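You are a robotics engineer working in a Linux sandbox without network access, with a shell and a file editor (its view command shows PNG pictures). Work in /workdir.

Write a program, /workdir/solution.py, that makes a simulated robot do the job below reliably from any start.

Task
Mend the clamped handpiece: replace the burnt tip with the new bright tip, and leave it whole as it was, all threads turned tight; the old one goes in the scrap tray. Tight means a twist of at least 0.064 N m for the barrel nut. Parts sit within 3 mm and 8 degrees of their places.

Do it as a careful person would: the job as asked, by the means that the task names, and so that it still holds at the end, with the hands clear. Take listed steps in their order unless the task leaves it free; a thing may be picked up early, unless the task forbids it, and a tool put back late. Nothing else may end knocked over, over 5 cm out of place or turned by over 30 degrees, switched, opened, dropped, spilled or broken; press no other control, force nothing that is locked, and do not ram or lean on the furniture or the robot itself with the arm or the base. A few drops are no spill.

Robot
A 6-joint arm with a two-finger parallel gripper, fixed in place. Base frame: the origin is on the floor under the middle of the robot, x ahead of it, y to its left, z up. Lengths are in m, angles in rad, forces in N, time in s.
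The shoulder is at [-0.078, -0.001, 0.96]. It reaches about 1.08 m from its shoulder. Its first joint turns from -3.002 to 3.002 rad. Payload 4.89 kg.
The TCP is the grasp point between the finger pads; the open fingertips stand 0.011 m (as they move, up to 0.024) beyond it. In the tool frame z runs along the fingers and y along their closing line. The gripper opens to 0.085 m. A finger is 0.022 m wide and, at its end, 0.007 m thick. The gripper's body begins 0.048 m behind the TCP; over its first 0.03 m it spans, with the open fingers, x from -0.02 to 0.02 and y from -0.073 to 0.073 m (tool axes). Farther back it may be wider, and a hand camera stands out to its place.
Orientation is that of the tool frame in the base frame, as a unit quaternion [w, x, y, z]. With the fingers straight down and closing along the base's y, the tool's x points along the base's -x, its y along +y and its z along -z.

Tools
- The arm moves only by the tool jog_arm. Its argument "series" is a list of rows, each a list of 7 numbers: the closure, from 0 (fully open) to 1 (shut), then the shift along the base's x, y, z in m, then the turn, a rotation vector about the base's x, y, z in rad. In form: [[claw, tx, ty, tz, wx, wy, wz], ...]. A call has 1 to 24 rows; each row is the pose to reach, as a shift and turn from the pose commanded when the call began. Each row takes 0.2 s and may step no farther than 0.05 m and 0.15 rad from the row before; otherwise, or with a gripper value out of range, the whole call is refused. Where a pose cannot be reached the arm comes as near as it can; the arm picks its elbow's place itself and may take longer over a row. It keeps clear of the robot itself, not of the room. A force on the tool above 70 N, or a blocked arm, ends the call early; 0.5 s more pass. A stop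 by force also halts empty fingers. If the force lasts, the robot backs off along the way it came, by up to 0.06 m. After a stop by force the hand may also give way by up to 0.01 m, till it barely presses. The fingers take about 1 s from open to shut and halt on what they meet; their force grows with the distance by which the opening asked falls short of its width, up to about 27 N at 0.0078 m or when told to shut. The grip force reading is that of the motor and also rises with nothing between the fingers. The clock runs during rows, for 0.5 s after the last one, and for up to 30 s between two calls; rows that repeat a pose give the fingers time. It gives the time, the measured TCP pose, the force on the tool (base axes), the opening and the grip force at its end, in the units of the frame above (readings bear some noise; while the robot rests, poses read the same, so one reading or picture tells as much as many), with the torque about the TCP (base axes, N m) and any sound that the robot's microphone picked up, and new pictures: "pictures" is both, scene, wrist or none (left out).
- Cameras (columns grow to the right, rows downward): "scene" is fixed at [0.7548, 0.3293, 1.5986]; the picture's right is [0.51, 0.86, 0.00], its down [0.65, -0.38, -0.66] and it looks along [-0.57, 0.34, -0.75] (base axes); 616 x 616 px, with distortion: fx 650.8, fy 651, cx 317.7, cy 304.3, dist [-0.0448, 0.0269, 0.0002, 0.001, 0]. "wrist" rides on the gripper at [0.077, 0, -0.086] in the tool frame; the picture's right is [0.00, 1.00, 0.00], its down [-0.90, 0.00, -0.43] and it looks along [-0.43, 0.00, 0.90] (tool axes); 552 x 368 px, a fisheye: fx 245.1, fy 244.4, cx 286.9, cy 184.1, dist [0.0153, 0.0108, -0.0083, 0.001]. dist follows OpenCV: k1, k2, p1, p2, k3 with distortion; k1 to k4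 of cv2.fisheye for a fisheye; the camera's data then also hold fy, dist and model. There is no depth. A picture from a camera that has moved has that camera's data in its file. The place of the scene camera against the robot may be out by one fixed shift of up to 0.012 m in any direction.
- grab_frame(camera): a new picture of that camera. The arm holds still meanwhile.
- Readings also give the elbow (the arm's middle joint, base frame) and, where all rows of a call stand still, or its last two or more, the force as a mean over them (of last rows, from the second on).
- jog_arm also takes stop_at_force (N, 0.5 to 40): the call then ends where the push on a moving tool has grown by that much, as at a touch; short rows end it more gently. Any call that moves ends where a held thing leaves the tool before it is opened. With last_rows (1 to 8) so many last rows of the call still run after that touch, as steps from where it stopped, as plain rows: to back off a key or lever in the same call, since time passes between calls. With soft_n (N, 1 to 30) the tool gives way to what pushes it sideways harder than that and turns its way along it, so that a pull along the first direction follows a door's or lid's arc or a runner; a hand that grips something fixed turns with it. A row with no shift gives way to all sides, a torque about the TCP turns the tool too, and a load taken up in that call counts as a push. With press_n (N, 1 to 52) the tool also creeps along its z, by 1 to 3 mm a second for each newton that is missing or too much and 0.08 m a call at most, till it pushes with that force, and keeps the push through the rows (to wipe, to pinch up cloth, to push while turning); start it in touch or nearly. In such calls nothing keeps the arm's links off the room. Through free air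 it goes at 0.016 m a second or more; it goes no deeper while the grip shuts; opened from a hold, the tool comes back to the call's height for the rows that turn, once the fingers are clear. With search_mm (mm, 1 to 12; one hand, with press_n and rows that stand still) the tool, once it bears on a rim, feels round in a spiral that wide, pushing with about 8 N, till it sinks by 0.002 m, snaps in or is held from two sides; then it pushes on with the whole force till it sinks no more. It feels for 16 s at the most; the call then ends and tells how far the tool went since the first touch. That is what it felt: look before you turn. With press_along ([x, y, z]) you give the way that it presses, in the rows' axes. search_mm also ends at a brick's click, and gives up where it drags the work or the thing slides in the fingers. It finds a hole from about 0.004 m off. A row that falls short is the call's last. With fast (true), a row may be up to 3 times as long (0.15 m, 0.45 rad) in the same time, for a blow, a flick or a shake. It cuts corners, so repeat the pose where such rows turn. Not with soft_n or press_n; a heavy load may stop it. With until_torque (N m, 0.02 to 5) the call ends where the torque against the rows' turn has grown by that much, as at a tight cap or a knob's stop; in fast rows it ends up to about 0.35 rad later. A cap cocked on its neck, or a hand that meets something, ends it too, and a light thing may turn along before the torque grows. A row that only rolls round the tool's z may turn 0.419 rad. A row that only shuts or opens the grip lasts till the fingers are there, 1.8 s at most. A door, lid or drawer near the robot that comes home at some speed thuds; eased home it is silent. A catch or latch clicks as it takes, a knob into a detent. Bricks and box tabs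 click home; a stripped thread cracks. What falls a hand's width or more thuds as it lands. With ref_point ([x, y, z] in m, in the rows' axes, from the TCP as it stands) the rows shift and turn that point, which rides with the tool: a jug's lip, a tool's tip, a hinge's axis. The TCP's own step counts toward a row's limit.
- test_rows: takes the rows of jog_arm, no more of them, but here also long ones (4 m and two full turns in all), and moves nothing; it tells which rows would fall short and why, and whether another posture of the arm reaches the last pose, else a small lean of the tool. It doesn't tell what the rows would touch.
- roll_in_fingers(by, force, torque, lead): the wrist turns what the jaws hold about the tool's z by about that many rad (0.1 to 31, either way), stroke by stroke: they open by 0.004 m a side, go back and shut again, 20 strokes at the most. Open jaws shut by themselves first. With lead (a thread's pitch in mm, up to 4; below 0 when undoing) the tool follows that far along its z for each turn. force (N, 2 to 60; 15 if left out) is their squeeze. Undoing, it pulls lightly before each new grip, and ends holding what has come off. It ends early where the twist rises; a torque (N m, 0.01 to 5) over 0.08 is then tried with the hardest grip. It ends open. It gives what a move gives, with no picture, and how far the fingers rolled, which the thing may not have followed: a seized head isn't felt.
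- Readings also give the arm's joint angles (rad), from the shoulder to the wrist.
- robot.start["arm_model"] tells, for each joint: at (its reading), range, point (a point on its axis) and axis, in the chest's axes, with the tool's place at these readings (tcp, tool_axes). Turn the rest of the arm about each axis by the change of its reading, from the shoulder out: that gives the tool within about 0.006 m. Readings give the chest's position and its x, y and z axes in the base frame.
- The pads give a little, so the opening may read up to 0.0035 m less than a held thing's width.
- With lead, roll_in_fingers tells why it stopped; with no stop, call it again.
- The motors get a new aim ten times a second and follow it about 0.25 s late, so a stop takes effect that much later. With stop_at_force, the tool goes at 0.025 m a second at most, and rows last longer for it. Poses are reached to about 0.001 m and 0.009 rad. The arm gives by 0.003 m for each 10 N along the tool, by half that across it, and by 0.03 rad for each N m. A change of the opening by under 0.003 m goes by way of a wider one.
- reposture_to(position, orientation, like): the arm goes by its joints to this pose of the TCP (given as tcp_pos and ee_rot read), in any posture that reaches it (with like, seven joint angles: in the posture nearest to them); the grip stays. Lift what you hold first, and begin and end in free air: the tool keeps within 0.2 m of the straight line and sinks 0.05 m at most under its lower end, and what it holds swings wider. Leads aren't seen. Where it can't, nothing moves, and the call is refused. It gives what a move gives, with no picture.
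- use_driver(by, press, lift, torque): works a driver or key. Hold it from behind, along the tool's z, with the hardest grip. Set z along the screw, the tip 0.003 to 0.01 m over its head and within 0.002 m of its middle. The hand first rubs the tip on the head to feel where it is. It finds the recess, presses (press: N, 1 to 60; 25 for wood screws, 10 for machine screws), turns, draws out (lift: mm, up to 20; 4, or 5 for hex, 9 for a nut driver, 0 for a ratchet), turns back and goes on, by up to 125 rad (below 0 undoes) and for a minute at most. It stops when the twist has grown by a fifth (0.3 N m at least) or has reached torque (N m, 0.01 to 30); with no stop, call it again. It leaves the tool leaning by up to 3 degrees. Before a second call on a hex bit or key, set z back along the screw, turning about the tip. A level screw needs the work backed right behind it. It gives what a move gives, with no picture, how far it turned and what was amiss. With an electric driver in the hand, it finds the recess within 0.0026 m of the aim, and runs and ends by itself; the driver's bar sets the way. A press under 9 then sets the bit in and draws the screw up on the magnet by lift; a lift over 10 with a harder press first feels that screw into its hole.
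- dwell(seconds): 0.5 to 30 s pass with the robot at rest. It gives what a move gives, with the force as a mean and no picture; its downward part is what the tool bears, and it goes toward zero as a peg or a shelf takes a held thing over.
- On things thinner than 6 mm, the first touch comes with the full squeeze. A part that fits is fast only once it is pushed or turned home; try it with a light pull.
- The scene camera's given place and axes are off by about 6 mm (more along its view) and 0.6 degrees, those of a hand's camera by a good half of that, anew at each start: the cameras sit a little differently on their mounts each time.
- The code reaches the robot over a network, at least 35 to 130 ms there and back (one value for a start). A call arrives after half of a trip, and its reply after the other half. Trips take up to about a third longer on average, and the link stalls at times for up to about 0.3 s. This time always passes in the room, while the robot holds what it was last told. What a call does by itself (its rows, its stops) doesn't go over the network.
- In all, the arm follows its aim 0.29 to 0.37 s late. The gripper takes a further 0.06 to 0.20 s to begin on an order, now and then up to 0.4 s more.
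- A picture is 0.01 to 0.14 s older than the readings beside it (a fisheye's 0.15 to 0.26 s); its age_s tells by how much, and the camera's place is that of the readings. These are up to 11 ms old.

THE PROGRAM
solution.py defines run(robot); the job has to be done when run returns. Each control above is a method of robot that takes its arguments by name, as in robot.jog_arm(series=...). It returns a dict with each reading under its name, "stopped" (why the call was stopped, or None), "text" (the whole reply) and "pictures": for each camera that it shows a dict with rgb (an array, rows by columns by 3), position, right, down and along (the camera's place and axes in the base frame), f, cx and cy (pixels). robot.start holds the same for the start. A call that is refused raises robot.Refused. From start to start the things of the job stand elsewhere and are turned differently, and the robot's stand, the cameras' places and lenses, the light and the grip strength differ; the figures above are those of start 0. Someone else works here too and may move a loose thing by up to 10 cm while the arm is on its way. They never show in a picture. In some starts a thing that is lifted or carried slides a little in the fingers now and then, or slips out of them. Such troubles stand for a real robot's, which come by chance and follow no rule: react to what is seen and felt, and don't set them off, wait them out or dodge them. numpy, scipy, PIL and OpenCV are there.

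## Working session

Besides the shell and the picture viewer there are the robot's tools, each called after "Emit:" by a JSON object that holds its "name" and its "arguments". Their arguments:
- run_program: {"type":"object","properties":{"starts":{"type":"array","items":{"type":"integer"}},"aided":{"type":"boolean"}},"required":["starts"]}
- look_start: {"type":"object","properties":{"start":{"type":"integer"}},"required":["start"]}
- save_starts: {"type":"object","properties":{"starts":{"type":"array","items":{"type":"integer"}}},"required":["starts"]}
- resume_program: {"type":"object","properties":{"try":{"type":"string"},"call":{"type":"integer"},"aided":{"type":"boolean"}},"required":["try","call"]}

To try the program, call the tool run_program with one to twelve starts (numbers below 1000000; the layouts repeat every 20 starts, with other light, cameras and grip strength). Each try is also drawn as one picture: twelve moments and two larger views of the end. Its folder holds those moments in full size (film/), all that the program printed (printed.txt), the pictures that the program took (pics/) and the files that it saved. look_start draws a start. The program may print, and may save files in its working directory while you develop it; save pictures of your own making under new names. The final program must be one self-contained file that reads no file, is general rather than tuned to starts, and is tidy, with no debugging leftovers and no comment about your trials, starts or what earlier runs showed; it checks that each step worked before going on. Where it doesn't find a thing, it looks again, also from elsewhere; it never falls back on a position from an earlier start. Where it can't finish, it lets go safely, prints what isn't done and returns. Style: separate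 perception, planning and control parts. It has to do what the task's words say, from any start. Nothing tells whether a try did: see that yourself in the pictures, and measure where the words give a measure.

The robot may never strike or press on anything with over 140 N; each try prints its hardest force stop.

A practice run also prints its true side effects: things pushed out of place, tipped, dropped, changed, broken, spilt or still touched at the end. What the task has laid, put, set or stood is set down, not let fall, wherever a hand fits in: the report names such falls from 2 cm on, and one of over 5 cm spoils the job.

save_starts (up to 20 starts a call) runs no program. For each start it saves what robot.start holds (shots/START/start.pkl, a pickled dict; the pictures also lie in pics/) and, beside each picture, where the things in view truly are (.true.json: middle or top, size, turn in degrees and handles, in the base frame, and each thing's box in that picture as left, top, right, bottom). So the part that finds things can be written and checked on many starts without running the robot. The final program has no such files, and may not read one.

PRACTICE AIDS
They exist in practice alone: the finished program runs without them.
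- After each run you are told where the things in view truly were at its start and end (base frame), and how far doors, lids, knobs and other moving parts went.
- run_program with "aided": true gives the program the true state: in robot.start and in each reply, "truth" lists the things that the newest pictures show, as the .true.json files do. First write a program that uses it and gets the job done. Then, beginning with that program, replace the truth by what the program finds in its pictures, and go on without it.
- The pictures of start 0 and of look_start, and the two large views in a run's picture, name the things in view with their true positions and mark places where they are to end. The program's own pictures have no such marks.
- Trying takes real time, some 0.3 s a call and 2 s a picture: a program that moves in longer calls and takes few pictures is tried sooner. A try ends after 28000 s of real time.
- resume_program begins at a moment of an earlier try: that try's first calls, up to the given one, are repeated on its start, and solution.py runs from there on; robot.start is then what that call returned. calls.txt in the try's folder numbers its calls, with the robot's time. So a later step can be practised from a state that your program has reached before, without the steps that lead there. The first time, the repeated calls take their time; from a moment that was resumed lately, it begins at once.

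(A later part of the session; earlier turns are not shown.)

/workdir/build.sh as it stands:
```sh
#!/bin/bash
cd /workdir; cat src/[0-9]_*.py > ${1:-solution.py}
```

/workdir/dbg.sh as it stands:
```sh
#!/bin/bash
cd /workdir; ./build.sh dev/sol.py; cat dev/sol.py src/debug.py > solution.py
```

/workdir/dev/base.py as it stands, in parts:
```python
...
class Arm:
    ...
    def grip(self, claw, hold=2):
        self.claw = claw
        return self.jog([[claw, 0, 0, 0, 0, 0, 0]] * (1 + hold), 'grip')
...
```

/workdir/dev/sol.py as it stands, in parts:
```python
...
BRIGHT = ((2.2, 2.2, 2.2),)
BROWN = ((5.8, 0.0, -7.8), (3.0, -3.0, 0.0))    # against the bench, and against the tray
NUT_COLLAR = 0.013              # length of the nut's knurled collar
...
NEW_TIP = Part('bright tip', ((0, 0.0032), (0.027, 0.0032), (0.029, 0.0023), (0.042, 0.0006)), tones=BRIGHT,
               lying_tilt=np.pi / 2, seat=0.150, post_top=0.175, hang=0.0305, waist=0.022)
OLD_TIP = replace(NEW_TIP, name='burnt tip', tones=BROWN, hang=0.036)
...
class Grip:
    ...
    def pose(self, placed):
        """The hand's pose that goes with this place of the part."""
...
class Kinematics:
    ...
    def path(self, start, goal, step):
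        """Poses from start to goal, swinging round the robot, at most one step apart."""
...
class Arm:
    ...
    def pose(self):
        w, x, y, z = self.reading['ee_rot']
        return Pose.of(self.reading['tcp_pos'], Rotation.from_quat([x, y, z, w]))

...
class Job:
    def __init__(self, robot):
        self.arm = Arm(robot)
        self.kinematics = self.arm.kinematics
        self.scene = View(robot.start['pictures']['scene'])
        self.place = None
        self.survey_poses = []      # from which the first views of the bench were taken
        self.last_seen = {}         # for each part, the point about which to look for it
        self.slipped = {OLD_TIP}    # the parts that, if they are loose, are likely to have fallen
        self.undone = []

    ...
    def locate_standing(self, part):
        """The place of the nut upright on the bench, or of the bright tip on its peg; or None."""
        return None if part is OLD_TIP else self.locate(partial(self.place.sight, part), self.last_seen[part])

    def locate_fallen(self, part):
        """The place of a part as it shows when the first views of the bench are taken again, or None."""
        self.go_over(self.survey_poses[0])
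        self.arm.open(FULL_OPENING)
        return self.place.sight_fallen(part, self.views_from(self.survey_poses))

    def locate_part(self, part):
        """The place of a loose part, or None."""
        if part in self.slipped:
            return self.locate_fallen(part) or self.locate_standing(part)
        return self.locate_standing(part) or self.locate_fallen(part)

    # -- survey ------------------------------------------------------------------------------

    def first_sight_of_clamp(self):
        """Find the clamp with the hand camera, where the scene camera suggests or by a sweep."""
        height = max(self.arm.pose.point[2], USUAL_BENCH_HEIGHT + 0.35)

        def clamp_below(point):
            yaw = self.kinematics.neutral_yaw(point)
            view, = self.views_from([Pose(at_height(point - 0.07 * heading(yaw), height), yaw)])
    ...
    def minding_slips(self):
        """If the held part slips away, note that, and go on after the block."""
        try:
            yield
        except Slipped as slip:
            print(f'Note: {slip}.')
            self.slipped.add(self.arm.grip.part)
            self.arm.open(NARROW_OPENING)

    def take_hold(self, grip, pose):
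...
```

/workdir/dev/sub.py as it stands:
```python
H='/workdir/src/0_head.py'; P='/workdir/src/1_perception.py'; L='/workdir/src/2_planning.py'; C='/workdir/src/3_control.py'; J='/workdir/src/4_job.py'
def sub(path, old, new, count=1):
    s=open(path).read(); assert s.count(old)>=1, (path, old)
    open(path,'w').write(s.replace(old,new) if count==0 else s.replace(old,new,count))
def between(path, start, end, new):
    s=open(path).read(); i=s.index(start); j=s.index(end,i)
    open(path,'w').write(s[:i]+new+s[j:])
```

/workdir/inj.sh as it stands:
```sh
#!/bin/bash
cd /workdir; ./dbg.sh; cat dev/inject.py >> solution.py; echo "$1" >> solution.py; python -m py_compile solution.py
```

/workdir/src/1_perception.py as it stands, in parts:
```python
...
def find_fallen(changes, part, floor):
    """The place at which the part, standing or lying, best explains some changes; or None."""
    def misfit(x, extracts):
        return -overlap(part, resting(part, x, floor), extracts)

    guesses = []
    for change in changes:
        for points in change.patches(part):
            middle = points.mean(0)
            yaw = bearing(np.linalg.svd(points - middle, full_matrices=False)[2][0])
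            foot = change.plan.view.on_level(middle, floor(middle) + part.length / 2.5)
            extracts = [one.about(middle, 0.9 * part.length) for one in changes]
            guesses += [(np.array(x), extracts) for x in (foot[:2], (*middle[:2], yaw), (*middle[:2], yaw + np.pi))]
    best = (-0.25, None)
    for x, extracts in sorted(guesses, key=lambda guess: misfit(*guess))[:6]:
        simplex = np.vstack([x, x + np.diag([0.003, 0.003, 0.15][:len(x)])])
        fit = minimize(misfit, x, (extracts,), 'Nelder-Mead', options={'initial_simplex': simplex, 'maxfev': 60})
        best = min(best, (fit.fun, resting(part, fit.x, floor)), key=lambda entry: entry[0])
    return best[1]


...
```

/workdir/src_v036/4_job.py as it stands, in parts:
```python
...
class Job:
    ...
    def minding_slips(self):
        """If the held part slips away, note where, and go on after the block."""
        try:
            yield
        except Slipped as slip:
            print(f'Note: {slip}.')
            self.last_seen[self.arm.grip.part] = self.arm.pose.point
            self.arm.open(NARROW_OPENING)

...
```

View /tmp/m.png

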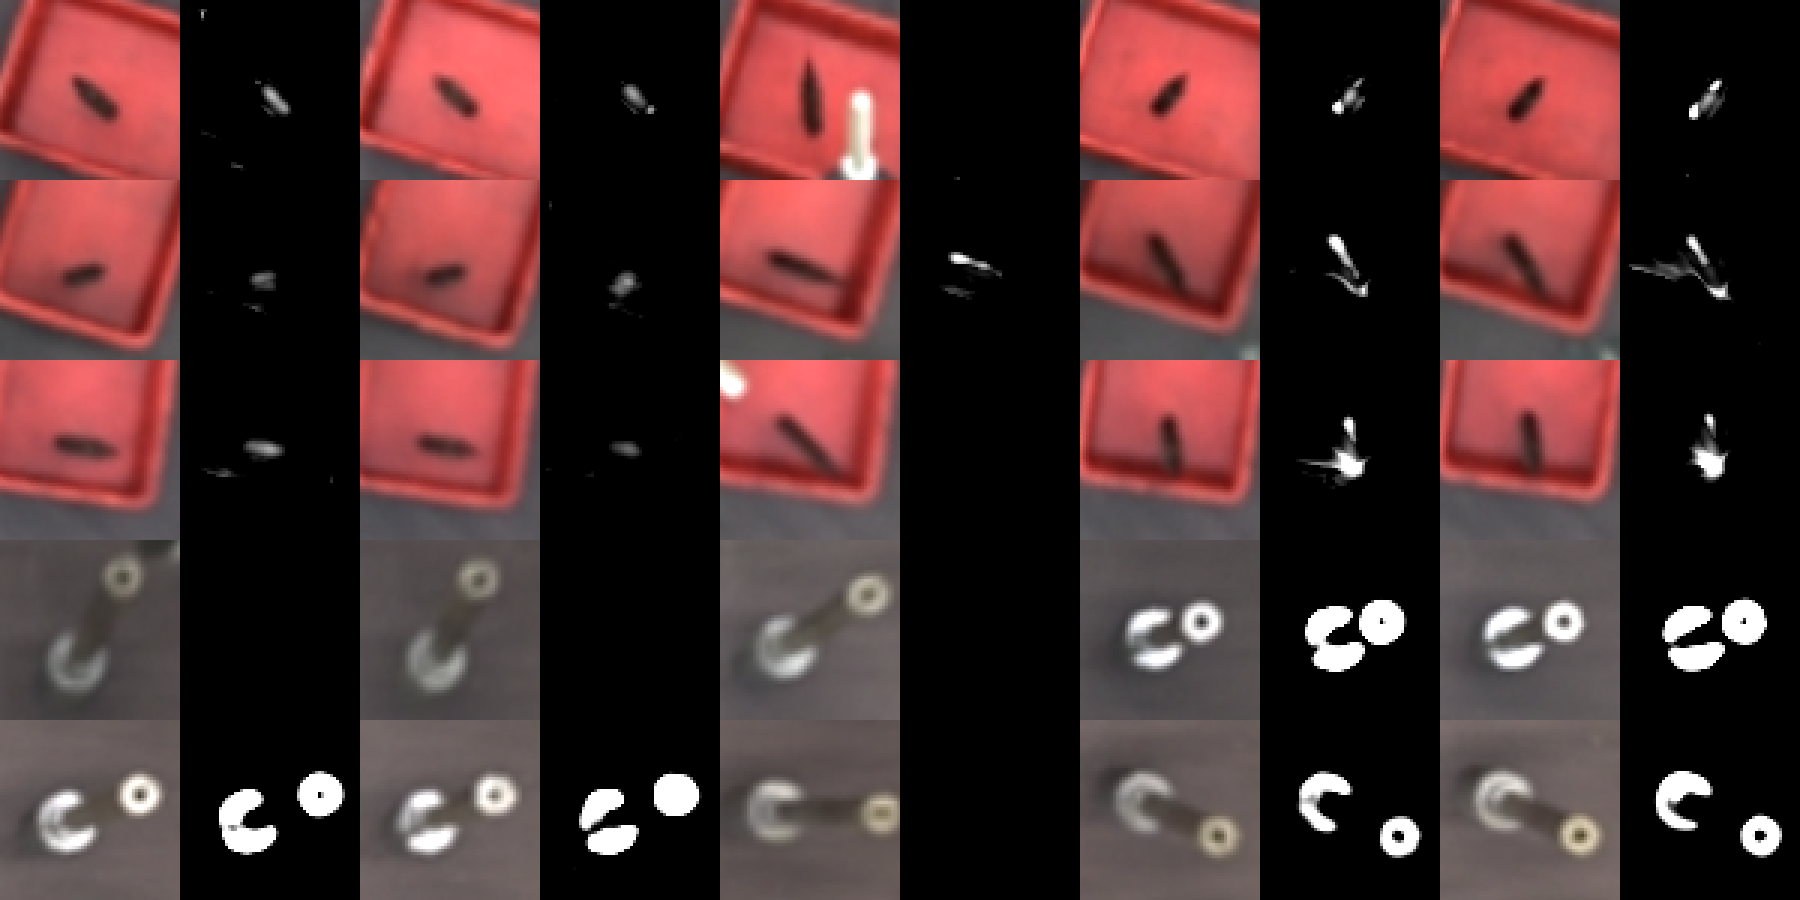

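```bash
cd /workdir && cat > /tmp/e3.py <<'E'
import sys; sys.path.insert(0,'dev')
from sub import *
sub(H,"BROWN = ((5.8, 0.0, -7.8), (3.0, -3.0, 0.0))    # against the bench, and against the tray","BROWN = ((5.8, 0.0, -7.8), (2.4, 0.0, 0.0))     # against the bench, and against the tray")
sub(J,"        self.slipped = {OLD_TIP}    # the parts that, if they are loose, are likely to have fallen\n","        self.slipped = set()        # the parts that have left the fingers unasked\n")
between(J,"    def locate_part(self, part):","    # -- survey",'''    def locate_part(self, part):
        """The place of a loose part, or None."""
        if part is NEW_TIP and part in self.slipped:    # beside its peg, it might pass for being on it
            return self.locate_fallen(part) or self.locate_standing(part)
        return self.locate_standing(part) or self.locate_fallen(part)

''')
sub(J,"            self.slipped.add(self.arm.grip.part)\n","            self.slipped.add(self.arm.grip.part)\n            self.last_seen[self.arm.grip.part] = self.arm.pose.point\n")
sub(J,"note that, and go on","note where, and go on")
E
python /tmp/e3.py; ./build.sh dev/sol.py; sed -i 's/best = (-0.25, None)/best = (-0.1, None)/' dev/sol.py; time python dev/t_chg2.py runs/037_* | grep "^burnt"
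```

```text
burnt tip tilt   0 037_start20 z -0.000 d 0.057  0.68 0.0 [ 0.3 -0.3  0.4] 0.0 4s
burnt tip tilt   0 037_start23 z -0.000 d 0.115  0.59 0.0 [0.2 0.4 0.3] 0.0 3s
burnt tip tilt   0 037_start24 z 0.004 d 0.077 tray 0.69 0.0 [-0.1  0.5 -0.1] 0.0 4s
burnt tip tilt   0 037_start26 z 0.004 d 0.098 tray 0.63 0.0 [-0.5  0.8 -0.4] 0.0 3s
burnt tip tilt   0 037_start27 z 0.004 d 0.104 tray 0.61 0.0 [-0.2 -0.4  0.1] 0.0 3s
burnt tip tilt   0 037_start30 z 0.001 d 0.049  0.48 0.0 [ 0.2  0.4 -0.6] 0.0 3s
burnt tip tilt   0 037_start31 z 0.019 d 0.051 tray 0.46 0.0 [  0.2   0.4 -15.4] 0.0 4s
burnt tip tilt  89 037_start21 z -0.001 d 0.060  0.65 1.6 [ 0.  -0.5  0.3] 0 4s
burnt tip tilt  89 037_start25 z -0.001 d 0.062  0.45 1.6 [ 1.1 -2.   0.2] 1 4s
burnt tip tilt  89 037_start29 z 0.003 d 0.075 tray 0.65 1.6 [-1.2  0.3  0.6] 0 5s
burnt tip tilt  90 037_start22 z -0.001 d 0.122  0.62 1.6 [-0.3 -0.4  0.5] 1 4s
burnt tip tilt  90 037_start28 z -0.001 d 0.067  0.65 1.6 [-0.5 -0.5 -0.1] 0 4s
real	1m51.115s
user	3m13.003s
sys	0m19.677s
```

```bash
cd /workdir && ./inj.sh "_hook('lay_in_tray', {'burnt tip': 'moving'}); _hook('thread_on', {'bright tip': 'moving'}); _hook('put_aside', {'barrel nut': 'moving'})"
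```

```text
(no output)
```

Emit:
{"name": "run_program", "arguments": {"starts": [20,21,22,23,24,26,28,31,33,34,36,39], "aided": true}}

```text
start 20: the program ran to its end; ended at 977 s after 330 calls; force stops 0; side effects: none; picture: runs/038_start20/film.png
truly, at the start (base frame, m): bright tip middle [0.438, 0.602, 0.79], turned 58.0 degrees; barrel nut middle [0.41, 0.679, 0.913], turned 45.0 degrees; burnt tip middle [0.41, 0.679, 0.931], turned 45.0 degrees; scrap top [0.538, 0.646, 0.764], turned 114.0 degrees
truly, at the end (base frame, m): bright tip middle [0.41, 0.679, 0.931], turned -17.0 degrees; barrel nut middle [0.41, 0.679, 0.913], turned 100.0 degrees; burnt tip middle [0.542, 0.649, 0.767], turned -64.0 degrees; scrap top [0.537, 0.646, 0.764], turned 114.0 degrees; charger plug middle [0.286, 0.774, 0.802], turned -135.0 degrees; tip rack middle [0.427, 0.584, 0.77], turned 58.0 degrees; scrap tray middle [0.537, 0.646, 0.769], turned 114.0 degrees; dead board middle [0.396, 0.849, 0.761], turned -129.0 degrees; donor board middle [0.445, 0.898, 0.761], turned -132.0 degrees; charger cord middle [0.304, 0.945, 0.78]; white usb-a plug middle [0.415, 0.982, 0.764], turned -162.0 degrees; phone cell middle [0.53, 0.969, 0.763], turned -139.0 degrees
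INJECT barrel nut moving [-0.106 -0.013  0.278] after call 36
Note: the barrel nut slipped out of the fingers.
INJECT burnt tip moving [ 0.128 -0.034  0.277] after call 64
Note: the burnt tip slipped out of the fingers.
INJECT bright tip moving [-0.     0.     0.278] after call 149
Note: the bright tip slipped out of the fingers.
Done: the bright tip is fitted, the nut is tight and the burnt tip is in the tray.

start 21: the program ran to its end; ended at 859 s after 292 calls; force stops 0; side effects: it old was dropped, not set down; picture: runs/038_start21/film.png
truly, at the start (base frame, m): bright tip middle [0.53, 0.111, 0.79], turned 7.0 degrees; barrel nut middle [0.57, 0.19, 0.913], turned 0.0 degrees; scrap top [0.615, 0.064, 0.764], turned 133.0 degrees
truly, at the end (base frame, m): barrel nut middle [0.57, 0.19, 0.913], turned 114.0 degrees; burnt tip middle [0.62, 0.067, 0.767], turned -48.0 degrees; scrap top [0.616, 0.064, 0.764], turned 133.0 degrees; charger plug middle [0.55, 0.345, 0.802], turned 180.0 degrees; tip rack middle [0.508, 0.109, 0.77], turned 7.0 degrees; scrap tray middle [0.616, 0.064, 0.769], turned 133.0 degrees; dead board middle [0.68, 0.32, 0.761], turned -174.0 degrees; donor board middle [0.75, 0.32, 0.761], turned -177.0 degrees; charger cord middle [0.683, 0.453, 0.78]; white usb-a plug middle [0.788, 0.4, 0.764], turned 153.0 degrees; phone cell middle [0.86, 0.31, 0.763], turned 176.0 degrees
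INJECT barrel nut moving [ 0.145 -0.063  0.278] after call 40
Note: the barrel nut slipped out of the fingers.
INJECT burnt tip moving [ 0.043 -0.126  0.277] after call 78
Note: the burnt tip slipped out of the fingers.
INJECT bright tip moving [ 0.    -0.001  0.275] after call 164
Note: the bright tip slipped out of the fingers.
Done: the bright tip is fitted, the nut is tight and the burnt tip is in the tray.

start 22: the program ran to its end; ended at 536 s after 216 calls; force stops 0; side effects: it old was dropped, not set down; picture: runs/038_start22/film.png
truly, at the start (base frame, m): bright tip middle [0.734, 0.037, 0.79], turned 0.0 degrees; barrel nut middle [0.72, 0.19, 0.913], turned 0.0 degrees; burnt tip middle [0.72, 0.19, 0.931], turned 0.0 degrees; scrap top [0.804, 0.176, 0.764], turned -100.0 degrees; charger plug middle [0.7, 0.345, 0.802], turned 180.0 degrees
truly, at the end (base frame, m): barrel nut middle [0.811, 0.097, 0.787], turned 61.0 degrees; burnt tip middle [0.816, 0.174, 0.767], turned 49.0 degrees; scrap top [0.807, 0.181, 0.764], turned -100.0 degrees; scrap tray middle [0.807, 0.181, 0.769], turned -100.0 degrees; charger plug middle [0.7, 0.345, 0.802], turned 180.0 degrees; dead board middle [0.83, 0.32, 0.761], turned -174.0 degrees; donor board middle [0.9, 0.32, 0.761], turned -177.0 degrees; phone cell middle [1.01, 0.31, 0.763], turned 176.0 degrees; tip rack middle [0.712, 0.037, 0.77], turned 0.0 degrees; white usb-a plug middle [0.938, 0.4, 0.764], turned 153.0 degrees; charger cord middle [0.833, 0.453, 0.78]; phone cell middle [1.08, 0.315, 0.763], turned 176.0 degrees; cleaning rag middle [0.974, 0.452, 0.764]; wire offcut middle [1.023, 0.455, 0.764], turned -180.0 degrees
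INJECT barrel nut moving [ 0.115 -0.126  0.279] after call 38
Note: the barrel nut slipped out of the fingers.
INJECT burnt tip moving [ 0.083 -0.014  0.277] after call 66
Note: the burnt tip slipped out of the fingers.
INJECT bright tip moving [-0.001 -0.002  0.278] after call 152
Note: the bright tip slipped out of the fingers.
Stopped: the bright tip could not be found and picked up.
Not done: fitting the bright tip; screwing the barrel nut tight.

start 23: the program ran to its end; ended at 1123 s after 501 calls; force stops 0; side effects: it old was dropped, not set down; picture: runs/038_start23/film.png
truly, at the start (base frame, m): bright tip middle [0.551, -0.496, 0.79], turned -52.0 degrees; barrel nut middle [0.608, -0.339, 0.913], turned -45.0 degrees; burnt tip middle [0.608, -0.339, 0.931], turned -45.0 degrees; scrap top [0.612, -0.424, 0.764], turned 120.0 degrees
truly, at the end (base frame, m): bright tip middle [0.608, -0.339, 0.931], turned -158.0 degrees; barrel nut middle [0.549, -0.315, 0.787], turned -1.0 degrees; burnt tip middle [0.637, -0.376, 0.767], turned 13.0 degrees; scrap top [0.604, -0.415, 0.769], turned 149.0 degrees; scrap tray middle [0.603, -0.415, 0.774], turned 149.0 degrees; dead board middle [0.778, -0.325, 0.761], turned 141.0 degrees; charger plug middle [0.704, -0.216, 0.802], turned 135.0 degrees; donor board middle [0.827, -0.375, 0.761], turned 138.0 degrees; tip rack middle [0.539, -0.479, 0.77], turned -52.0 degrees; phone cell middle [0.898, -0.46, 0.763], turned 131.0 degrees; white usb-a plug middle [0.911, -0.345, 0.764], turned 108.0 degrees; charger cord middle [0.875, -0.233, 0.78]; phone cell middle [0.951, -0.506, 0.763], turned 131.0 degrees; cleaning rag middle [0.973, -0.334, 0.764]; wire offcut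 middle [1.01, -0.366, 0.764], turned 135.0 degrees
INJECT barrel nut moving [-0.056 -0.021  0.277] after call 37
Note: the barrel nut slipped out of the fingers.
INJECT burnt tip moving [ 0.003 -0.084  0.278] after call 68
Note: the burnt tip slipped out of the fingers.
Note: the burnt tip slipped out of the fingers.
INJECT bright tip moving [-0.001 -0.001  0.277] after call 271
Note: the bright tip slipped out of the fingers.
Note: the bright tip slipped out of the fingers.
Stopped: the barrel nut could not be found and picked up.
Not done: bringing the burnt tip, which got lost, to the tray; screwing the barrel nut tight.

start 24: the program ran to its end; ended at 986 s after 336 calls; force stops 0; side effects: it old was dropped, not set down; picture: runs/038_start24/film.png
truly, at the start (base frame, m): bright tip middle [0.26, -0.606, 0.79], turned -77.0 degrees; barrel nut middle [0.39, -0.57, 0.913], turned -90.0 degrees; burnt tip middle [0.39, -0.57, 0.931], turned -90.0 degrees; scrap top [0.385, -0.649, 0.764], turned 108.0 degrees; charger plug middle [0.545, -0.55, 0.802], turned 90.0 degrees; tip rack middle [0.255, -0.585, 0.77], turned -77.0 degrees; scrap tray middle [0.385, -0.649, 0.769], turned 108.0 degrees
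truly, at the end (base frame, m): bright tip middle [0.39, -0.57, 0.931], turned -110.0 degrees; barrel nut middle [0.39, -0.57, 0.913], turned -136.0 degrees; burnt tip middle [0.39, -0.646, 0.767], turned 138.0 degrees; scrap top [0.387, -0.649, 0.764], turned 108.0 degrees; charger plug middle [0.545, -0.55, 0.802], turned 90.0 degrees; scrap tray middle [0.387, -0.649, 0.769], turned 108.0 degrees; tip rack middle [0.255, -0.585, 0.77], turned -78.0 degrees; dead board middle [0.52, -0.68, 0.761], turned 96.0 degrees; donor board middle [0.52, -0.75, 0.761], turned 93.0 degrees; charger cord middle [0.654, -0.683, 0.78]; white usb-a plug middle [0.601, -0.788, 0.764], turned 64.0 degrees; phone cell middle [0.51, -0.86, 0.763], turned 86.0 degrees
INJECT barrel nut moving [-0.085  0.068  0.279] after call 38
Note: the barrel nut slipped out of the fingers.
INJECT burnt tip moving [-0.004 -0.078  0.278] after call 86
Note: the burnt tip slipped out of the fingers.
Note: the bright tip slipped out of the fingers.
INJECT bright tip moving [ 0.002 -0.002  0.277] after call 215
Note: the bright tip slipped out of the fingers.
Done: the bright tip is fitted, the nut is tight and the burnt tip is in the tray.

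start 26: the program ran to its end; ended at 346 s after 103 calls; force stops 0; side effects: it nut on the floor; picture: runs/038_start26/film.png
truly, at the start (base frame, m): bright tip middle [0.648, 0.181, 0.79], turned 33.0 degrees; barrel nut middle [0.57, 0.24, 0.913], turned 0.0 degrees; burnt tip middle [0.57, 0.24, 0.931], turned 0.0 degrees; scrap top [0.655, 0.278, 0.764], turned 18.0 degrees; tip rack middle [0.629, 0.169, 0.77], turned 33.0 degrees; scrap tray middle [0.655, 0.278, 0.769], turned 18.0 degrees; charger plug middle [0.55, 0.395, 0.802], turned 180.0 degrees
truly, at the end (base frame, m): bright tip middle [0.648, 0.181, 0.79], turned 33.0 degrees; burnt tip middle [0.57, 0.24, 0.931], turned 10.0 degrees; scrap top [0.655, 0.278, 0.764], turned 18.0 degrees; scrap tray middle [0.655, 0.278, 0.769], turned 18.0 degrees; charger plug middle [0.55, 0.395, 0.802], turned 180.0 degrees; dead board middle [0.68, 0.37, 0.761], turned -174.0 degrees; tip rack middle [0.629, 0.169, 0.77], turned 33.0 degrees; donor board middle [0.75, 0.37, 0.761], turned -177.0 degrees; phone cell middle [0.86, 0.36, 0.763], turned 176.0 degrees; white usb-a plug middle [0.788, 0.45, 0.764], turned 153.0 degrees; charger cord middle [0.683, 0.503, 0.78]; phone cell middle [0.93, 0.365, 0.763], turned 176.0 degrees; cleaning rag middle [0.824, 0.502, 0.764]
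INJECT barrel nut moving [-0.071 -0.1    0.276] after call 38
Note: the barrel nut slipped out of the fingers.
Stopped: the barrel nut is not to be seen on the bench.
Not done: taking the barrel nut off; scrapping the burnt tip; fitting the bright tip; screwing the barrel nut tight.

start 28: the program ran to its end; ended at 1081 s after 404 calls; force stops 0; side effects: none; picture: runs/038_start28/film.png
truly, at the start (base frame, m): bright tip middle [0.592, 0.084, 0.79], turned -11.0 degrees; barrel nut middle [0.62, 0.24, 0.913], turned 0.0 degrees; burnt tip middle [0.62, 0.24, 0.931], turned 0.0 degrees; scrap top [0.697, 0.146, 0.764], turned 147.0 degrees
truly, at the end (base frame, m): bright tip middle [0.62, 0.24, 0.931], turned -101.0 degrees; barrel nut middle [0.62, 0.24, 0.913], turned 99.0 degrees; burnt tip middle [0.691, 0.139, 0.767], turned -26.0 degrees; scrap top [0.698, 0.147, 0.764], turned 147.0 degrees; charger plug middle [0.6, 0.395, 0.802], turned 180.0 degrees; scrap tray middle [0.698, 0.147, 0.769], turned 147.0 degrees; tip rack middle [0.57, 0.088, 0.77], turned -11.0 degrees; dead board middle [0.73, 0.371, 0.761], turned -174.0 degrees; donor board middle [0.802, 0.37, 0.761], turned -178.0 degrees; charger cord middle [0.733, 0.503, 0.78]; white usb-a plug middle [0.838, 0.45, 0.764], turned 153.0 degrees; phone cell middle [0.91, 0.36, 0.763], turned 176.0 degrees
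INJECT barrel nut moving [0.17  0.002 0.278] after call 44
Note: the barrel nut slipped out of the fingers.
INJECT burnt tip moving [ 0.077 -0.093  0.277] after call 103
Note: the burnt tip slipped out of the fingers.
INJECT bright tip moving [-0.     0.     0.277] after call 191
Note: the bright tip slipped out of the fingers.
Done: the bright tip is fitted, the nut is tight and the burnt tip is in the tray.

start 31: the program ran to its end; ended at 357 s after 105 calls; force stops 0; side effects: it nut on the floor; picture: runs/038_start31/film.png
truly, at the start (base frame, m): bright tip middle [0.539, 0.019, 0.79], turned 31.0 degrees; barrel nut middle [0.57, 0.14, 0.913], turned 0.0 degrees; burnt tip middle [0.57, 0.14, 0.931], turned 0.0 degrees; scrap top [0.653, 0.184, 0.764], turned -31.0 degrees
truly, at the end (base frame, m): bright tip middle [0.539, 0.019, 0.79], turned 31.0 degrees; burnt tip middle [0.57, 0.14, 0.931], turned -1.0 degrees; scrap top [0.653, 0.184, 0.764], turned -31.0 degrees; scrap tray middle [0.653, 0.184, 0.769], turned -31.0 degrees; dead board middle [0.68, 0.27, 0.761], turned -174.0 degrees; charger plug middle [0.55, 0.295, 0.802], turned 180.0 degrees; donor board middle [0.75, 0.27, 0.761], turned -177.0 degrees; phone cell middle [0.86, 0.26, 0.763], turned 176.0 degrees; tip rack middle [0.52, 0.007, 0.77], turned 31.0 degrees; white usb-a plug middle [0.788, 0.351, 0.764], turned 153.0 degrees; charger cord middle [0.683, 0.404, 0.78]; phone cell middle [0.93, 0.265, 0.763], turned 176.0 degrees; cleaning rag middle [0.824, 0.402, 0.764]; wire offcut middle [0.873, 0.406, 0.764], turned -180.0 degrees
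INJECT barrel nut moving [ 0.086 -0.082  0.278] after call 41
Note: the barrel nut slipped out of the fingers.
Stopped: the barrel nut is not to be seen on the bench.
Not done: taking the barrel nut off; scrapping the burnt tip; fitting the bright tip; screwing the barrel nut tight.

start 33: the program ran to its end; ended at 696 s after 285 calls; force stops 0; side effects: it tip is still touched; picture: runs/038_start33/film.png
truly, at the start (base frame, m): bright tip middle [0.735, 0.135, 0.79], turned -37.0 degrees; barrel nut middle [0.77, 0.24, 0.913], turned 0.0 degrees; burnt tip middle [0.77, 0.24, 0.931], turned 0.0 degrees; scrap top [0.855, 0.16, 0.764], turned 0.0 degrees
truly, at the end (base frame, m): bright tip middle [0.855, 0.246, 1.053], turned 113.0 degrees; barrel nut middle [0.893, 0.443, 0.767], turned 88.0 degrees; burnt tip middle [0.855, 0.159, 0.767], turned 0.0 degrees; scrap top [0.855, 0.16, 0.764], turned 0.0 degrees; charger plug middle [0.75, 0.395, 0.802], turned 180.0 degrees; scrap tray middle [0.855, 0.16, 0.769], turned 0.0 degrees; dead board middle [0.88, 0.37, 0.761], turned -174.0 degrees; tip rack middle [0.717, 0.149, 0.77], turned -38.0 degrees; donor board middle [0.95, 0.37, 0.761], turned -177.0 degrees; phone cell middle [1.06, 0.36, 0.763], turned 176.0 degrees; charger cord middle [0.883, 0.503, 0.78]; white usb-a plug middle [0.988, 0.45, 0.764], turned 153.0 degrees; phone cell middle [1.13, 0.365, 0.763], turned 176.0 degrees; cleaning rag middle [1.024, 0.502, 0.764]
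INJECT barrel nut moving [0.081 0.062 0.279] after call 37
Note: the barrel nut slipped out of the fingers.
INJECT burnt tip moving [ 0.084 -0.079  0.279] after call 98
Note: the burnt tip slipped out of the fingers.
INJECT bright tip moving [0.    0.001 0.276] after call 193
Note: the bright tip slipped out of the fingers.
Stopped: the hand has no room there.
Not done: fitting the bright tip; screwing the barrel nut tight; taking the hand clear (the hand has no room there).

start 34: the program ran to its end; ended at 345 s after 101 calls; force stops 0; side effects: it nut on the floor; picture: runs/038_start34/film.png
truly, at the start (base frame, m): bright tip middle [0.414, 0.556, 0.79], turned 26.0 degrees; barrel nut middle [0.304, 0.573, 0.913], turned 45.0 degrees; burnt tip middle [0.304, 0.573, 0.931], turned 45.0 degrees; scrap top [0.364, 0.637, 0.764], turned 127.0 degrees; tip rack middle [0.394, 0.546, 0.77], turned 26.0 degrees; scrap tray middle [0.364, 0.637, 0.769], turned 127.0 degrees; charger plug middle [0.18, 0.668, 0.802], turned -135.0 degrees
truly, at the end (base frame, m): bright tip middle [0.414, 0.556, 0.79], turned 26.0 degrees; burnt tip middle [0.304, 0.573, 0.931], turned 44.0 degrees; scrap top [0.364, 0.637, 0.764], turned 127.0 degrees; scrap tray middle [0.364, 0.637, 0.769], turned 127.0 degrees; charger plug middle [0.18, 0.668, 0.802], turned -135.0 degrees; dead board middle [0.29, 0.742, 0.761], turned -129.0 degrees; donor board middle [0.339, 0.792, 0.761], turned -132.0 degrees; tip rack middle [0.394, 0.546, 0.77], turned 26.0 degrees; phone cell middle [0.424, 0.863, 0.763], turned -139.0 degrees; white usb-a plug middle [0.309, 0.876, 0.764], turned -162.0 degrees; charger cord middle [0.198, 0.839, 0.78];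 phone cell middle [0.47, 0.916, 0.763], turned -139.0 degrees; cleaning rag middle [0.299, 0.938, 0.764]
INJECT barrel nut moving [ 0.02  -0.117  0.277] after call 37
Note: the barrel nut slipped out of the fingers.
Stopped: the barrel nut is not to be seen on the bench.
Not done: taking the barrel nut off; scrapping the burnt tip; fitting the bright tip; screwing the barrel nut tight.

start 36: the program ran to its end; ended at 1165 s after 422 calls; force stops 0; side effects: it old was dropped, not set down; picture: runs/038_start36/film.png
truly, at the start (base frame, m): bright tip middle [0.639, 0.065, 0.79], turned -12.0 degrees; barrel nut middle [0.67, 0.19, 0.913], turned 0.0 degrees; burnt tip middle [0.67, 0.19, 0.931], turned 0.0 degrees; scrap top [0.73, 0.071, 0.764], turned -130.0 degrees
truly, at the end (base frame, m): bright tip middle [0.67, 0.19, 0.931], turned 164.0 degrees; barrel nut middle [0.67, 0.19, 0.913], turned 62.0 degrees; burnt tip middle [0.686, 0.103, 0.763], turned -69.0 degrees; scrap top [0.713, 0.063, 0.764], turned -158.0 degrees; charger plug middle [0.65, 0.345, 0.802], turned 180.0 degrees; dead board middle [0.78, 0.32, 0.761], turned -174.0 degrees; donor board middle [0.85, 0.32, 0.761], turned -177.0 degrees; scrap tray middle [0.713, 0.063, 0.769], turned -158.0 degrees; phone cell middle [0.96, 0.31, 0.763], turned 176.0 degrees; white usb-a plug middle [0.888, 0.4, 0.764], turned 153.0 degrees; tip rack middle [0.616, 0.069, 0.77], turned -12.0 degrees; charger cord middle [0.783, 0.453, 0.78]; phone cell middle [1.03, 0.315, 0.763], turned 176.0 degrees; cleaning rag middle [0.924, 0.452, 0.764]; wire offcut middle [0.973, 0.455, 0.764], turned -180.0 degrees
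INJECT barrel nut moving [ 0.136 -0.05   0.277] after call 44
Note: the barrel nut slipped out of the fingers.
INJECT burnt tip moving [ 0.059 -0.119  0.278] after call 72
Note: the burnt tip slipped out of the fingers.
Note: the burnt tip slipped out of the fingers.
INJECT bright tip moving [-0.001  0.001  0.279] after call 213
Note: the bright tip slipped out of the fingers.
Not done: bringing the burnt tip, which got lost, to the tray.

start 39: the program ran to its end; ended at 885 s after 281 calls; force stops 0; side effects: it old was dropped, not set down; picture: runs/038_start39/film.png
truly, at the start (base frame, m): bright tip middle [0.678, 0.136, 0.79], turned -1.0 degrees; barrel nut middle [0.72, 0.24, 0.913], turned 0.0 degrees; burnt tip middle [0.72, 0.24, 0.931], turned 0.0 degrees; scrap top [0.757, 0.14, 0.764], turned 27.0 degrees
truly, at the end (base frame, m): bright tip middle [0.72, 0.24, 0.931], turned 78.0 degrees; barrel nut middle [0.72, 0.24, 0.913], turned 51.0 degrees; burnt tip middle [0.748, 0.163, 0.767], turned 85.0 degrees; scrap top [0.751, 0.134, 0.764], turned 0.0 degrees; charger plug middle [0.7, 0.395, 0.802], turned 180.0 degrees; scrap tray middle [0.751, 0.134, 0.769], turned 0.0 degrees; tip rack middle [0.655, 0.136, 0.77], turned -1.0 degrees; dead board middle [0.83, 0.37, 0.761], turned -174.0 degrees; donor board middle [0.9, 0.37, 0.761], turned -177.0 degrees; charger cord middle [0.833, 0.504, 0.78]; white usb-a plug middle [0.938, 0.451, 0.764], turned 153.0 degrees; phone cell middle [1.01, 0.36, 0.763], turned 176.0 degrees
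INJECT barrel nut moving [ 0.147 -0.064  0.278] after call 38
Note: the barrel nut slipped out of the fingers.
INJECT burnt tip moving [ 0.036 -0.099  0.277] after call 69
Note: the burnt tip slipped out of the fingers.
INJECT bright tip moving [-0.001 -0.001  0.277] after call 156
Note: the bright tip slipped out of the fingers.
Done: the bright tip is fitted, the nut is tight and the burnt tip is in the tray.
```

```bash
cd /workdir && cat dev/brief.py; python dev/brief.py runs/038_start39 'burnt tip' 68 135
```

```text
import sys,re
d,name,lo,hi=sys.argv[1],sys.argv[2],int(sys.argv[3]),int(sys.argv[4])
prev=None
for l in open(d+'/trace.txt'):
    n=int(l.split()[0]); w=l.split()[1]
    if not lo<=n<=hi: continue
    if ' PIC ' in l:
        m=re.search(r"\('%s', (\[[^\]]*\]), ([^,]*), ([^)]*)\)"%name,l); s=m and ' '.join(m.groups())
        tag=w.split('>'); tag='T' if 'locate_tray' in w else 'close' if 'take_up' in w else 'v' if 'views_about' in w else 'over'
        print(f'[{n} {tag}'+(f' {s}' if s!=prev else '')+']',end=' '); prev=s
    elif re.search('take_hold>(approach|feel_down|close>open|close)$|set_down>feel_down$|search$',w) or 'stopped' in l or 'heard' in l:
        m=re.search(r'p(\[[^\]]*\]) F(\[[^\]]*\]) w(\S+)',l)
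        print('\n ',n,'>'.join(w.split('>')[-3:]),m.group(1),'w',m.group(3),'STOP' if 'stopped' in l else '','THUD' if 'thud' in l else '',end=' ')
print()

  69 scrap_old_tip>_drop [0.7554, 0.141, 1.0371] w 0.034  THUD 
  76 grip_on_axis>take_hold>approach [0.7205, 0.2405, 0.9456] w 0.0285   
  79 take_hold>close>open [0.7196, 0.2403, 0.9456] w 0.004   [87 over [0.743, 0.169, 0.767] -52.0 89] [90 over] [93 over] [96 over] [99 over] 
  106 take_up>take_hold>approach [0.75, 0.1678, 0.7929] w 0.0294   
  108 take_up>take_hold>feel_down [0.7475, 0.1704, 0.7895] w 0.0294 STOP  
  109 take_up>take_hold>feel_down [0.7475, 0.1703, 0.7895] w 0.0294 STOP  
  111 take_hold>close>open [0.7487, 0.1701, 0.7901] w 0.009   [121 over [0.742, 0.168, 0.767] -83.0 89] [124 over] [127 over] [130 over] [133 over] 
```

```bash
cd /workdir && python dev/brief.py runs/038_start39 'burnt tip' 134 156; for s in 21 22 24; do echo == $s; python dev/brief.py runs/038_start$s 'burnt tip' 64 170; done; echo == 36;  python dev/brief.py runs/038_start36 'burnt tip' 70 213; echo == 23;  python dev/brief.py runs/038_start23 'burnt tip' 66 271
```

```text
[137 T [0.742, 0.168, 0.767] -83.0 89] [140 v] [145 close] 
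  147 take_up>take_hold>approach [0.6758, 0.1364, 0.7978] w 0.028   
  150 take_hold>close>open [0.6768, 0.136, 0.7989] w 0.0065   
  152 take_up>take_hold>close [0.6768, 0.136, 0.7989] w 0.0063   
  156 fit_new_tip>fit>_drop [0.719, 0.2388, 1.0368] w 0.0342  THUD 
== 21
[66 over [0.57, 0.19, 0.931] 0.0 0] 
  69 grip_on_axis>take_hold>approach [0.5701, 0.1887, 0.9462] w 0.0288   
  71 take_hold>close>open [0.5704, 0.1893, 0.9468] w 0.0065   
  73 grip_on_axis>take_hold>close [0.5704, 0.1895, 0.9467] w 0.0063   
  78 scrap_old_tip>_drop [0.613, 0.0632, 1.0372] w 0.034  THUD 
  85 grip_on_axis>take_hold>approach [0.5704, 0.1899, 0.9464] w 0.0288   
  89 take_hold>close>open [0.5705, 0.1894, 0.9457] w 0.0044   [97 over [0.596, 0.131, 0.763] 12.0 89] [100 over] [103 over] [106 over] [109 over] 
  116 take_up>take_hold>approach [0.5927, 0.1217, 0.7872] w 0.0292   
  117 take_up>take_hold>feel_down [0.5941, 0.1213, 0.7836] w 0.0292 STOP  
  118 take_up>take_hold>feel_down [0.5941, 0.1213, 0.7836] w 0.0292 STOP  
  120 take_hold>close>open [0.5942, 0.1214, 0.7844] w 0.0061   
  122 take_up>take_hold>close [0.5943, 0.1214, 0.7844] w 0.0059   [128 T [0.606, 0.032, 1.016] -16.0 90] [132 over [0.619, 0.067, 0.867] -47.0 90] 
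  135 lay_in_tray>set_down>feel_down [0.6087, 0.0569, 0.7886] w 0.0059 STOP  
  136 lay_in_tray>set_down>feel_down [0.6087, 0.057, 0.7886] w 0.0059   
  137 lay_in_tray>set_down>feel_down [0.6096, 0.0575, 0.7886] w 0.0059 STOP  
  138 lay_in_tray>set_down>feel_down [0.6096, 0.0575, 0.7886] w 0.0059   [146 T [0.62, 0.067, 0.767] -48.0 89] [149 v] [154 close] 
  156 take_up>take_hold>approach [0.5304, 0.1101, 0.7995] w 0.0288   
  158 take_hold>close>open [0.5299, 0.1108, 0.7998] w 0.0066   
  160 take_up>take_hold>close [0.5299, 0.1108, 0.7998] w 0.0062   
  164 fit_new_tip>fit>_drop [0.5705, 0.1886, 1.0357] w 0.034  THUD 
== 22

  66 scrap_old_tip>_drop [0.8028, 0.1755, 1.0375] w 0.034  THUD 
  73 grip_on_axis>take_hold>approach [0.7222, 0.1914, 0.9464] w 0.0288   
  76 take_hold>close>open [0.7198, 0.19, 0.9466] w 0.0039   [84 over [0.771, 0.182, 0.785] -51.0 0] [87 over] [90 over] [93 over] [96 over] 
  103 take_up>take_hold>approach [0.7785, 0.175, 0.8027] w 0.0179   
  105 take_hold>close>open [0.7781, 0.174, 0.803] w 0.0063   
  107 take_up>take_hold>close [0.7781, 0.1746, 0.8032] w 0.0065   [114 T [0.843, 0.136, 1.02] -17.0 41] [119 over [0.849, 0.147, 0.879] -16.0 18] 
  122 lay_in_tray>set_down>feel_down [0.8202, 0.1701, 0.8043] w 0.0065 STOP  
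  123 lay_in_tray>set_down>feel_down [0.8203, 0.17, 0.8043] w 0.0065   
  124 lay_in_tray>set_down>feel_down [0.8202, 0.17, 0.8043] w 0.0065 STOP  
  125 lay_in_tray>set_down>feel_down [0.8203, 0.17, 0.8043] w 0.0065   [134 T [0.816, 0.174, 0.767] 49.0 89] [137 v] [142 close] 
  144 take_up>take_hold>approach [0.7359, 0.0387, 0.7983] w 0.0288   
  146 take_hold>close>open [0.7342, 0.0373, 0.7995] w 0.0064   
  148 take_up>take_hold>close [0.7342, 0.0373, 0.7995] w 0.0063   
  152 fit_new_tip>fit>_drop [0.7193, 0.1876, 1.0386] w 0.0342  THUD 
  159 grip_on_axis>take_hold>approach [0.7201, 0.1901, 0.9396] w 0.0289   
  162 take_hold>close>open [0.7201, 0.1897, 0.941] w 0.0038   [170 over] 
== 24

  64 put_aside>set_down>feel_down [0.3004, -0.5029, 0.7885] w 0.0174   
  65 put_aside>set_down>feel_down [0.3004, -0.5029, 0.7885] w 0.0174 STOP  
  66 put_aside>set_down>feel_down [0.3004, -0.503, 0.7885] w 0.0174   [74 v [0.39, -0.57, 0.931] -77.0 0] 
  77 grip_on_axis>take_hold>approach [0.3891, -0.5704, 0.9458] w 0.0283   
  79 take_hold>close>open [0.3903, -0.5704, 0.9471] w 0.0064   
  81 grip_on_axis>take_hold>close [0.3903, -0.5704, 0.9471] w 0.0064   
  86 scrap_old_tip>_drop [0.3857, -0.6475, 1.0384] w 0.0339  THUD 
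  93 grip_on_axis>take_hold>approach [0.3888, -0.5705, 0.9468] w 0.0288   
  95 take_hold>close>open [0.3902, -0.5702, 0.947] w 0.0037   [103 over [0.313, -0.639, 0.763] -46.0 90] [106 over] [109 over] [112 over] [115 over] 
  121 take_up>take_hold>approach [0.3211, -0.6363, 0.7871] w 0.0294   
  123 take_up>take_hold>feel_down [0.3224, -0.6368, 0.7835] w 0.0294 STOP  
  124 take_up>take_hold>feel_down [0.3224, -0.6368, 0.7835] w 0.0294 STOP  
  126 take_hold>close>open [0.3233, -0.6373, 0.7848] w 0.0062   
  128 take_up>take_hold>close [0.3233, -0.6373, 0.7844] w 0.006   [134 T [0.422, -0.637, 1.013] -72.0 89] [138 over [0.387, -0.646, 0.868] 138.0 89] 
  141 lay_in_tray>set_down>feel_down [0.3803, -0.654, 0.7883] w 0.006 STOP  
  142 lay_in_tray>set_down>feel_down [0.3803, -0.654, 0.7883] w 0.006   
  143 lay_in_tray>set_down>feel_down [0.3801, -0.6542, 0.7883] w 0.006 STOP  
  144 lay_in_tray>set_down>feel_down [0.3802, -0.6542, 0.7884] w 0.006   [152 T [0.39, -0.646, 0.767] 138.0 89] [155 v] [160 close] 
  162 take_up>take_hold>approach [0.2594, -0.6054, 0.7991] w 0.0287   
  164 take_hold>close>open [0.2603, -0.6061, 0.8] w 0.0063   
  166 take_up>take_hold>close [0.2604, -0.6061, 0.8] w 0.0064   
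== 36

  72 scrap_old_tip>_drop [0.7291, 0.0711, 1.0381] w 0.0339  THUD 
  79 grip_on_axis>take_hold>approach [0.6704, 0.1914, 0.9455] w 0.0288   
  81 take_hold>close>open [0.6697, 0.1899, 0.947] w 0.0043   [89 over [0.692, 0.097, 0.763] -49.0 90] [92 over] [95 over] [98 over] [101 over] 
  107 take_up>take_hold>approach [0.7017, 0.101, 0.7879] w 0.0182   
  110 take_up>take_hold>feel_down [0.6994, 0.1017, 0.788] w 0.0184 STOP  
  111 take_up>take_hold>feel_down [0.6994, 0.1016, 0.7882] w 0.0184 STOP  
  113 take_hold>close>open [0.6994, 0.1015, 0.7898] w 0.0061   
  115 take_up>take_hold>close [0.6996, 0.1017, 0.7902] w 0.0029   
  120 grip_on_axis>take_hold>approach [0.6699, 0.1897, 0.9466] w 0.0287   
  121 take_hold>close>open [0.6699, 0.1897, 0.9467] w 0.0039   [129 over [0.691, 0.099, 0.763] -44.0 90] [132 over] [135 over] [138 over] [141 over] 
  147 take_up>take_hold>approach [0.7038, 0.1, 0.7883] w 0.0289   
  150 take_up>take_hold>feel_down [0.7047, 0.1022, 0.7875] w 0.029 STOP  
  151 take_up>take_hold>feel_down [0.7046, 0.1016, 0.7874] w 0.029 STOP  
  153 take_hold>close>open [0.7051, 0.1015, 0.7901] w 0.0047   [162 over [0.686, 0.103, 0.763] -69.0 90] [165 over] [168 over] [171 over] [174 over] [178 T] [181 T] [184 T] [188 T] [191 T] [194 v] [199 close] 
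  201 take_up>take_hold>approach [0.6382, 0.0643, 0.7991] w 0.0287   
  207 take_hold>close>open [0.6387, 0.0655, 0.8] w 0.0065   
  209 take_up>take_hold>close [0.6387, 0.0655, 0.8001] w 0.0063   
  213 fit_new_tip>fit>_drop [0.6693, 0.1914, 1.0389] w 0.034  THUD 
== 23

  68 scrap_old_tip>_drop [0.6114, -0.4236, 1.0369] w 0.0339  THUD 
  75 grip_on_axis>take_hold>approach [0.6077, -0.3388, 0.9457] w 0.0287   
  77 take_hold>close>open [0.6082, -0.3395, 0.9459] w 0.0042   [85 over [0.637, -0.376, 0.767] 13.0 107] [88 over] [91 over] [94 over] [97 over] 
  104 take_up>take_hold>approach [0.6057, -0.3982, 0.793] w 0.0237   
  106 take_up>take_hold>feel_down [0.6079, -0.3979, 0.7904] w 0.0237 STOP  
  107 take_up>take_hold>feel_down [0.6079, -0.3979, 0.7904] w 0.0237 STOP  
  109 take_hold>close>open [0.6071, -0.3986, 0.7918] w 0.0029   [120 over] [123 over] [126 over] [129 over] [132 over] 
  138 take_up>take_hold>approach [0.6542, -0.4127, 0.7872] w 0.03   
  139 take_up>take_hold>feel_down [0.6542, -0.4128, 0.7872] w 0.03 STOP  
  140 take_up>take_hold>feel_down [0.6542, -0.4127, 0.7873] w 0.03 STOP  
  142 take_hold>close>open [0.6543, -0.4129, 0.7884] w 0.0132   [152 over] [155 over] [158 over] [161 over] [164 over] 
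  170 take_up>take_hold>approach [0.5771, -0.4209, 0.7901] w 0.0299   
  171 take_up>take_hold>feel_down [0.5772, -0.4211, 0.7877] w 0.0299 STOP  
  172 take_up>take_hold>feel_down [0.5773, -0.4213, 0.7875] w 0.0299 STOP  
  174 take_hold>close>open [0.5796, -0.4229, 0.7889] w 0.0094   [184 over] [187 over] [190 over] [193 over] [196 over] 
  202 take_up>take_hold>approach [0.5776, -0.4231, 0.7901] w 0.0235   
  204 take_up>take_hold>feel_down [0.5772, -0.4224, 0.7879] w 0.0235 STOP  
  205 take_up>take_hold>feel_down [0.5773, -0.4224, 0.7879] w 0.0235 STOP  
  207 take_hold>close>open [0.5782, -0.4239, 0.7893] w 0.0072   
  209 take_up>take_hold>close [0.5802, -0.4258, 0.7902] w 0.0056   
  215 grip_on_axis>take_hold>approach [0.6082, -0.3395, 0.9444] w 0.0288   
  216 take_hold>close>open [0.6078, -0.3395, 0.9444] w 0.0042   [224 over] [227 over] [230 over] [233 over] [236 over] [240 T] [243 T] [246 T] [250 T] [253 T] [256 v] [261 close] 
  263 take_up>take_hold>approach [0.5527, -0.4964, 0.7973] w 0.0287   
  265 take_hold>close>open [0.5527, -0.4966, 0.7985] w 0.0065   
  267 take_up>take_hold>close [0.5526, -0.4966, 0.7985] w 0.0064   
  271 fit_new_tip>fit>_drop [0.6073, -0.3405, 1.0362] w 0.0341  THUD 
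```

```bash
cd /workdir && echo == 20; python dev/brief.py runs/038_start20 'burnt tip' 62 135; echo == 28;  python dev/brief.py runs/038_start28 'burnt tip' 100 178; echo == 33;  python dev/brief.py runs/038_start33 'burnt tip' 96 178; ls runs/038_start21; cat runs/038_start21/printed.txt | tail -5
```

```text
== 20

  64 scrap_old_tip>_drop [0.5378, 0.6449, 1.0365] w 0.034  THUD 
  71 grip_on_axis>take_hold>approach [0.4111, 0.6786, 0.9463] w 0.029   
  74 take_hold>close>open [0.4103, 0.6792, 0.9463] w 0.004   [82 over [0.463, 0.671, 0.781] 16.0 0] [85 over] [88 over] [91 over] [94 over] 
  101 take_up>take_hold>approach [0.469, 0.6692, 0.7999] w 0.0187   
  103 take_hold>close>open [0.4688, 0.6689, 0.799] w 0.0065   
  105 take_up>take_hold>close [0.4688, 0.6689, 0.799] w 0.0063   [112 T [0.492, 0.663, 1.018] 10.0 20] [117 over [0.549, 0.65, 0.88] -123.0 31] 
  120 lay_in_tray>set_down>feel_down [0.535, 0.6442, 0.8018] w 0.0063 STOP  
  121 lay_in_tray>set_down>feel_down [0.535, 0.6442, 0.8018] w 0.0063   
  122 lay_in_tray>set_down>feel_down [0.5342, 0.6443, 0.8017] w 0.0063 STOP  
  123 lay_in_tray>set_down>feel_down [0.5343, 0.6443, 0.8017] w 0.0063   [132 T [0.542, 0.649, 0.767] -64.0 90] [135 v] 
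== 28

  103 scrap_old_tip>_drop [0.6964, 0.1464, 1.0371] w 0.0342  THUD 
  110 grip_on_axis>take_hold>approach [0.6197, 0.2402, 0.9458] w 0.0286   
  111 take_hold>close>open [0.6198, 0.24, 0.9459] w 0.0041   [119 over [0.63, 0.194, 0.766] -14.0 107] [122 over] [125 over] [128 over] [131 over] 
  139 take_up>take_hold>approach [0.6323, 0.1876, 0.7889] w 0.0291   
  141 take_up>take_hold>feel_down [0.6309, 0.1894, 0.7855] w 0.0291 STOP  
  142 take_up>take_hold>feel_down [0.6306, 0.1901, 0.7857] w 0.0291 STOP  
  144 take_hold>close>open [0.6303, 0.189, 0.7868] w 0.0061   
  146 take_up>take_hold>close [0.6303, 0.189, 0.7868] w 0.0059   [153 T [0.703, 0.084, 1.021] -2.0 69] [158 over [0.661, 0.088, 0.852] -27.0 104] 
  160 scrap_old_tip>lay_in_tray>set_down [0.6869, 0.1306, 0.8042] w 0.0059 STOP  
  162 lay_in_tray>set_down>feel_down [0.6873, 0.131, 0.8033] w 0.0059 STOP  
  163 lay_in_tray>set_down>feel_down [0.6873, 0.1309, 0.8033] w 0.0059   
  164 lay_in_tray>set_down>feel_down [0.6869, 0.131, 0.8034] w 0.0059 STOP  
  165 lay_in_tray>set_down>feel_down [0.687, 0.1309, 0.8034] w 0.0059   [174 T [0.691, 0.139, 0.767] -26.0 89] [177 v] 
== 33

  98 scrap_old_tip>_drop [0.854, 0.1612, 1.0393] w 0.034  THUD 
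  105 grip_on_axis>take_hold>approach [0.7683, 0.2415, 0.9455] w 0.0289   
  107 take_hold>close>open [0.7696, 0.24, 0.9456] w 0.0041   [115 over [0.757, 0.176, 0.763] -11.0 90] [118 over] [121 over] [124 over] [127 over] 
  134 take_up>take_hold>approach [0.7585, 0.1759, 0.7908] w 0.0178   
  143 take_up>take_hold>feel_down [0.7581, 0.1767, 0.7864] w 0.0178 STOP  
  144 take_up>take_hold>feel_down [0.758, 0.1777, 0.7865] w 0.0178 STOP  
  146 take_hold>close>open [0.7582, 0.1761, 0.7866] w 0.0061   
  148 take_up>take_hold>close [0.7582, 0.176, 0.7866] w 0.0061   [155 T [0.861, 0.204, 1.017] -2.0 68] [160 over [0.854, 0.123, 0.861] 0.0 90] 
  163 lay_in_tray>set_down>feel_down [0.8551, 0.1588, 0.7906] w 0.0061 STOP  
  164 lay_in_tray>set_down>feel_down [0.8551, 0.1588, 0.7906] w 0.0061   
  165 lay_in_tray>set_down>feel_down [0.8551, 0.1587, 0.7906] w 0.0061 STOP  
  166 lay_in_tray>set_down>feel_down [0.8551, 0.1587, 0.7906] w 0.0061   [175 T [0.855, 0.159, 0.767] 0.0 90] [178 v] 
calls.txt
film
film.png
log.pkl
pics
printed.txt
solution.py
trace.txt
INJECT burnt tip moving [ 0.043 -0.126  0.277] after call 78
Note: the burnt tip slipped out of the fingers.
INJECT bright tip moving [ 0.    -0.001  0.275] after call 164
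Note: the bright tip slipped out of the fingers.
Done: the bright tip is fitted, the nut is tight and the burnt tip is in the tray.
```

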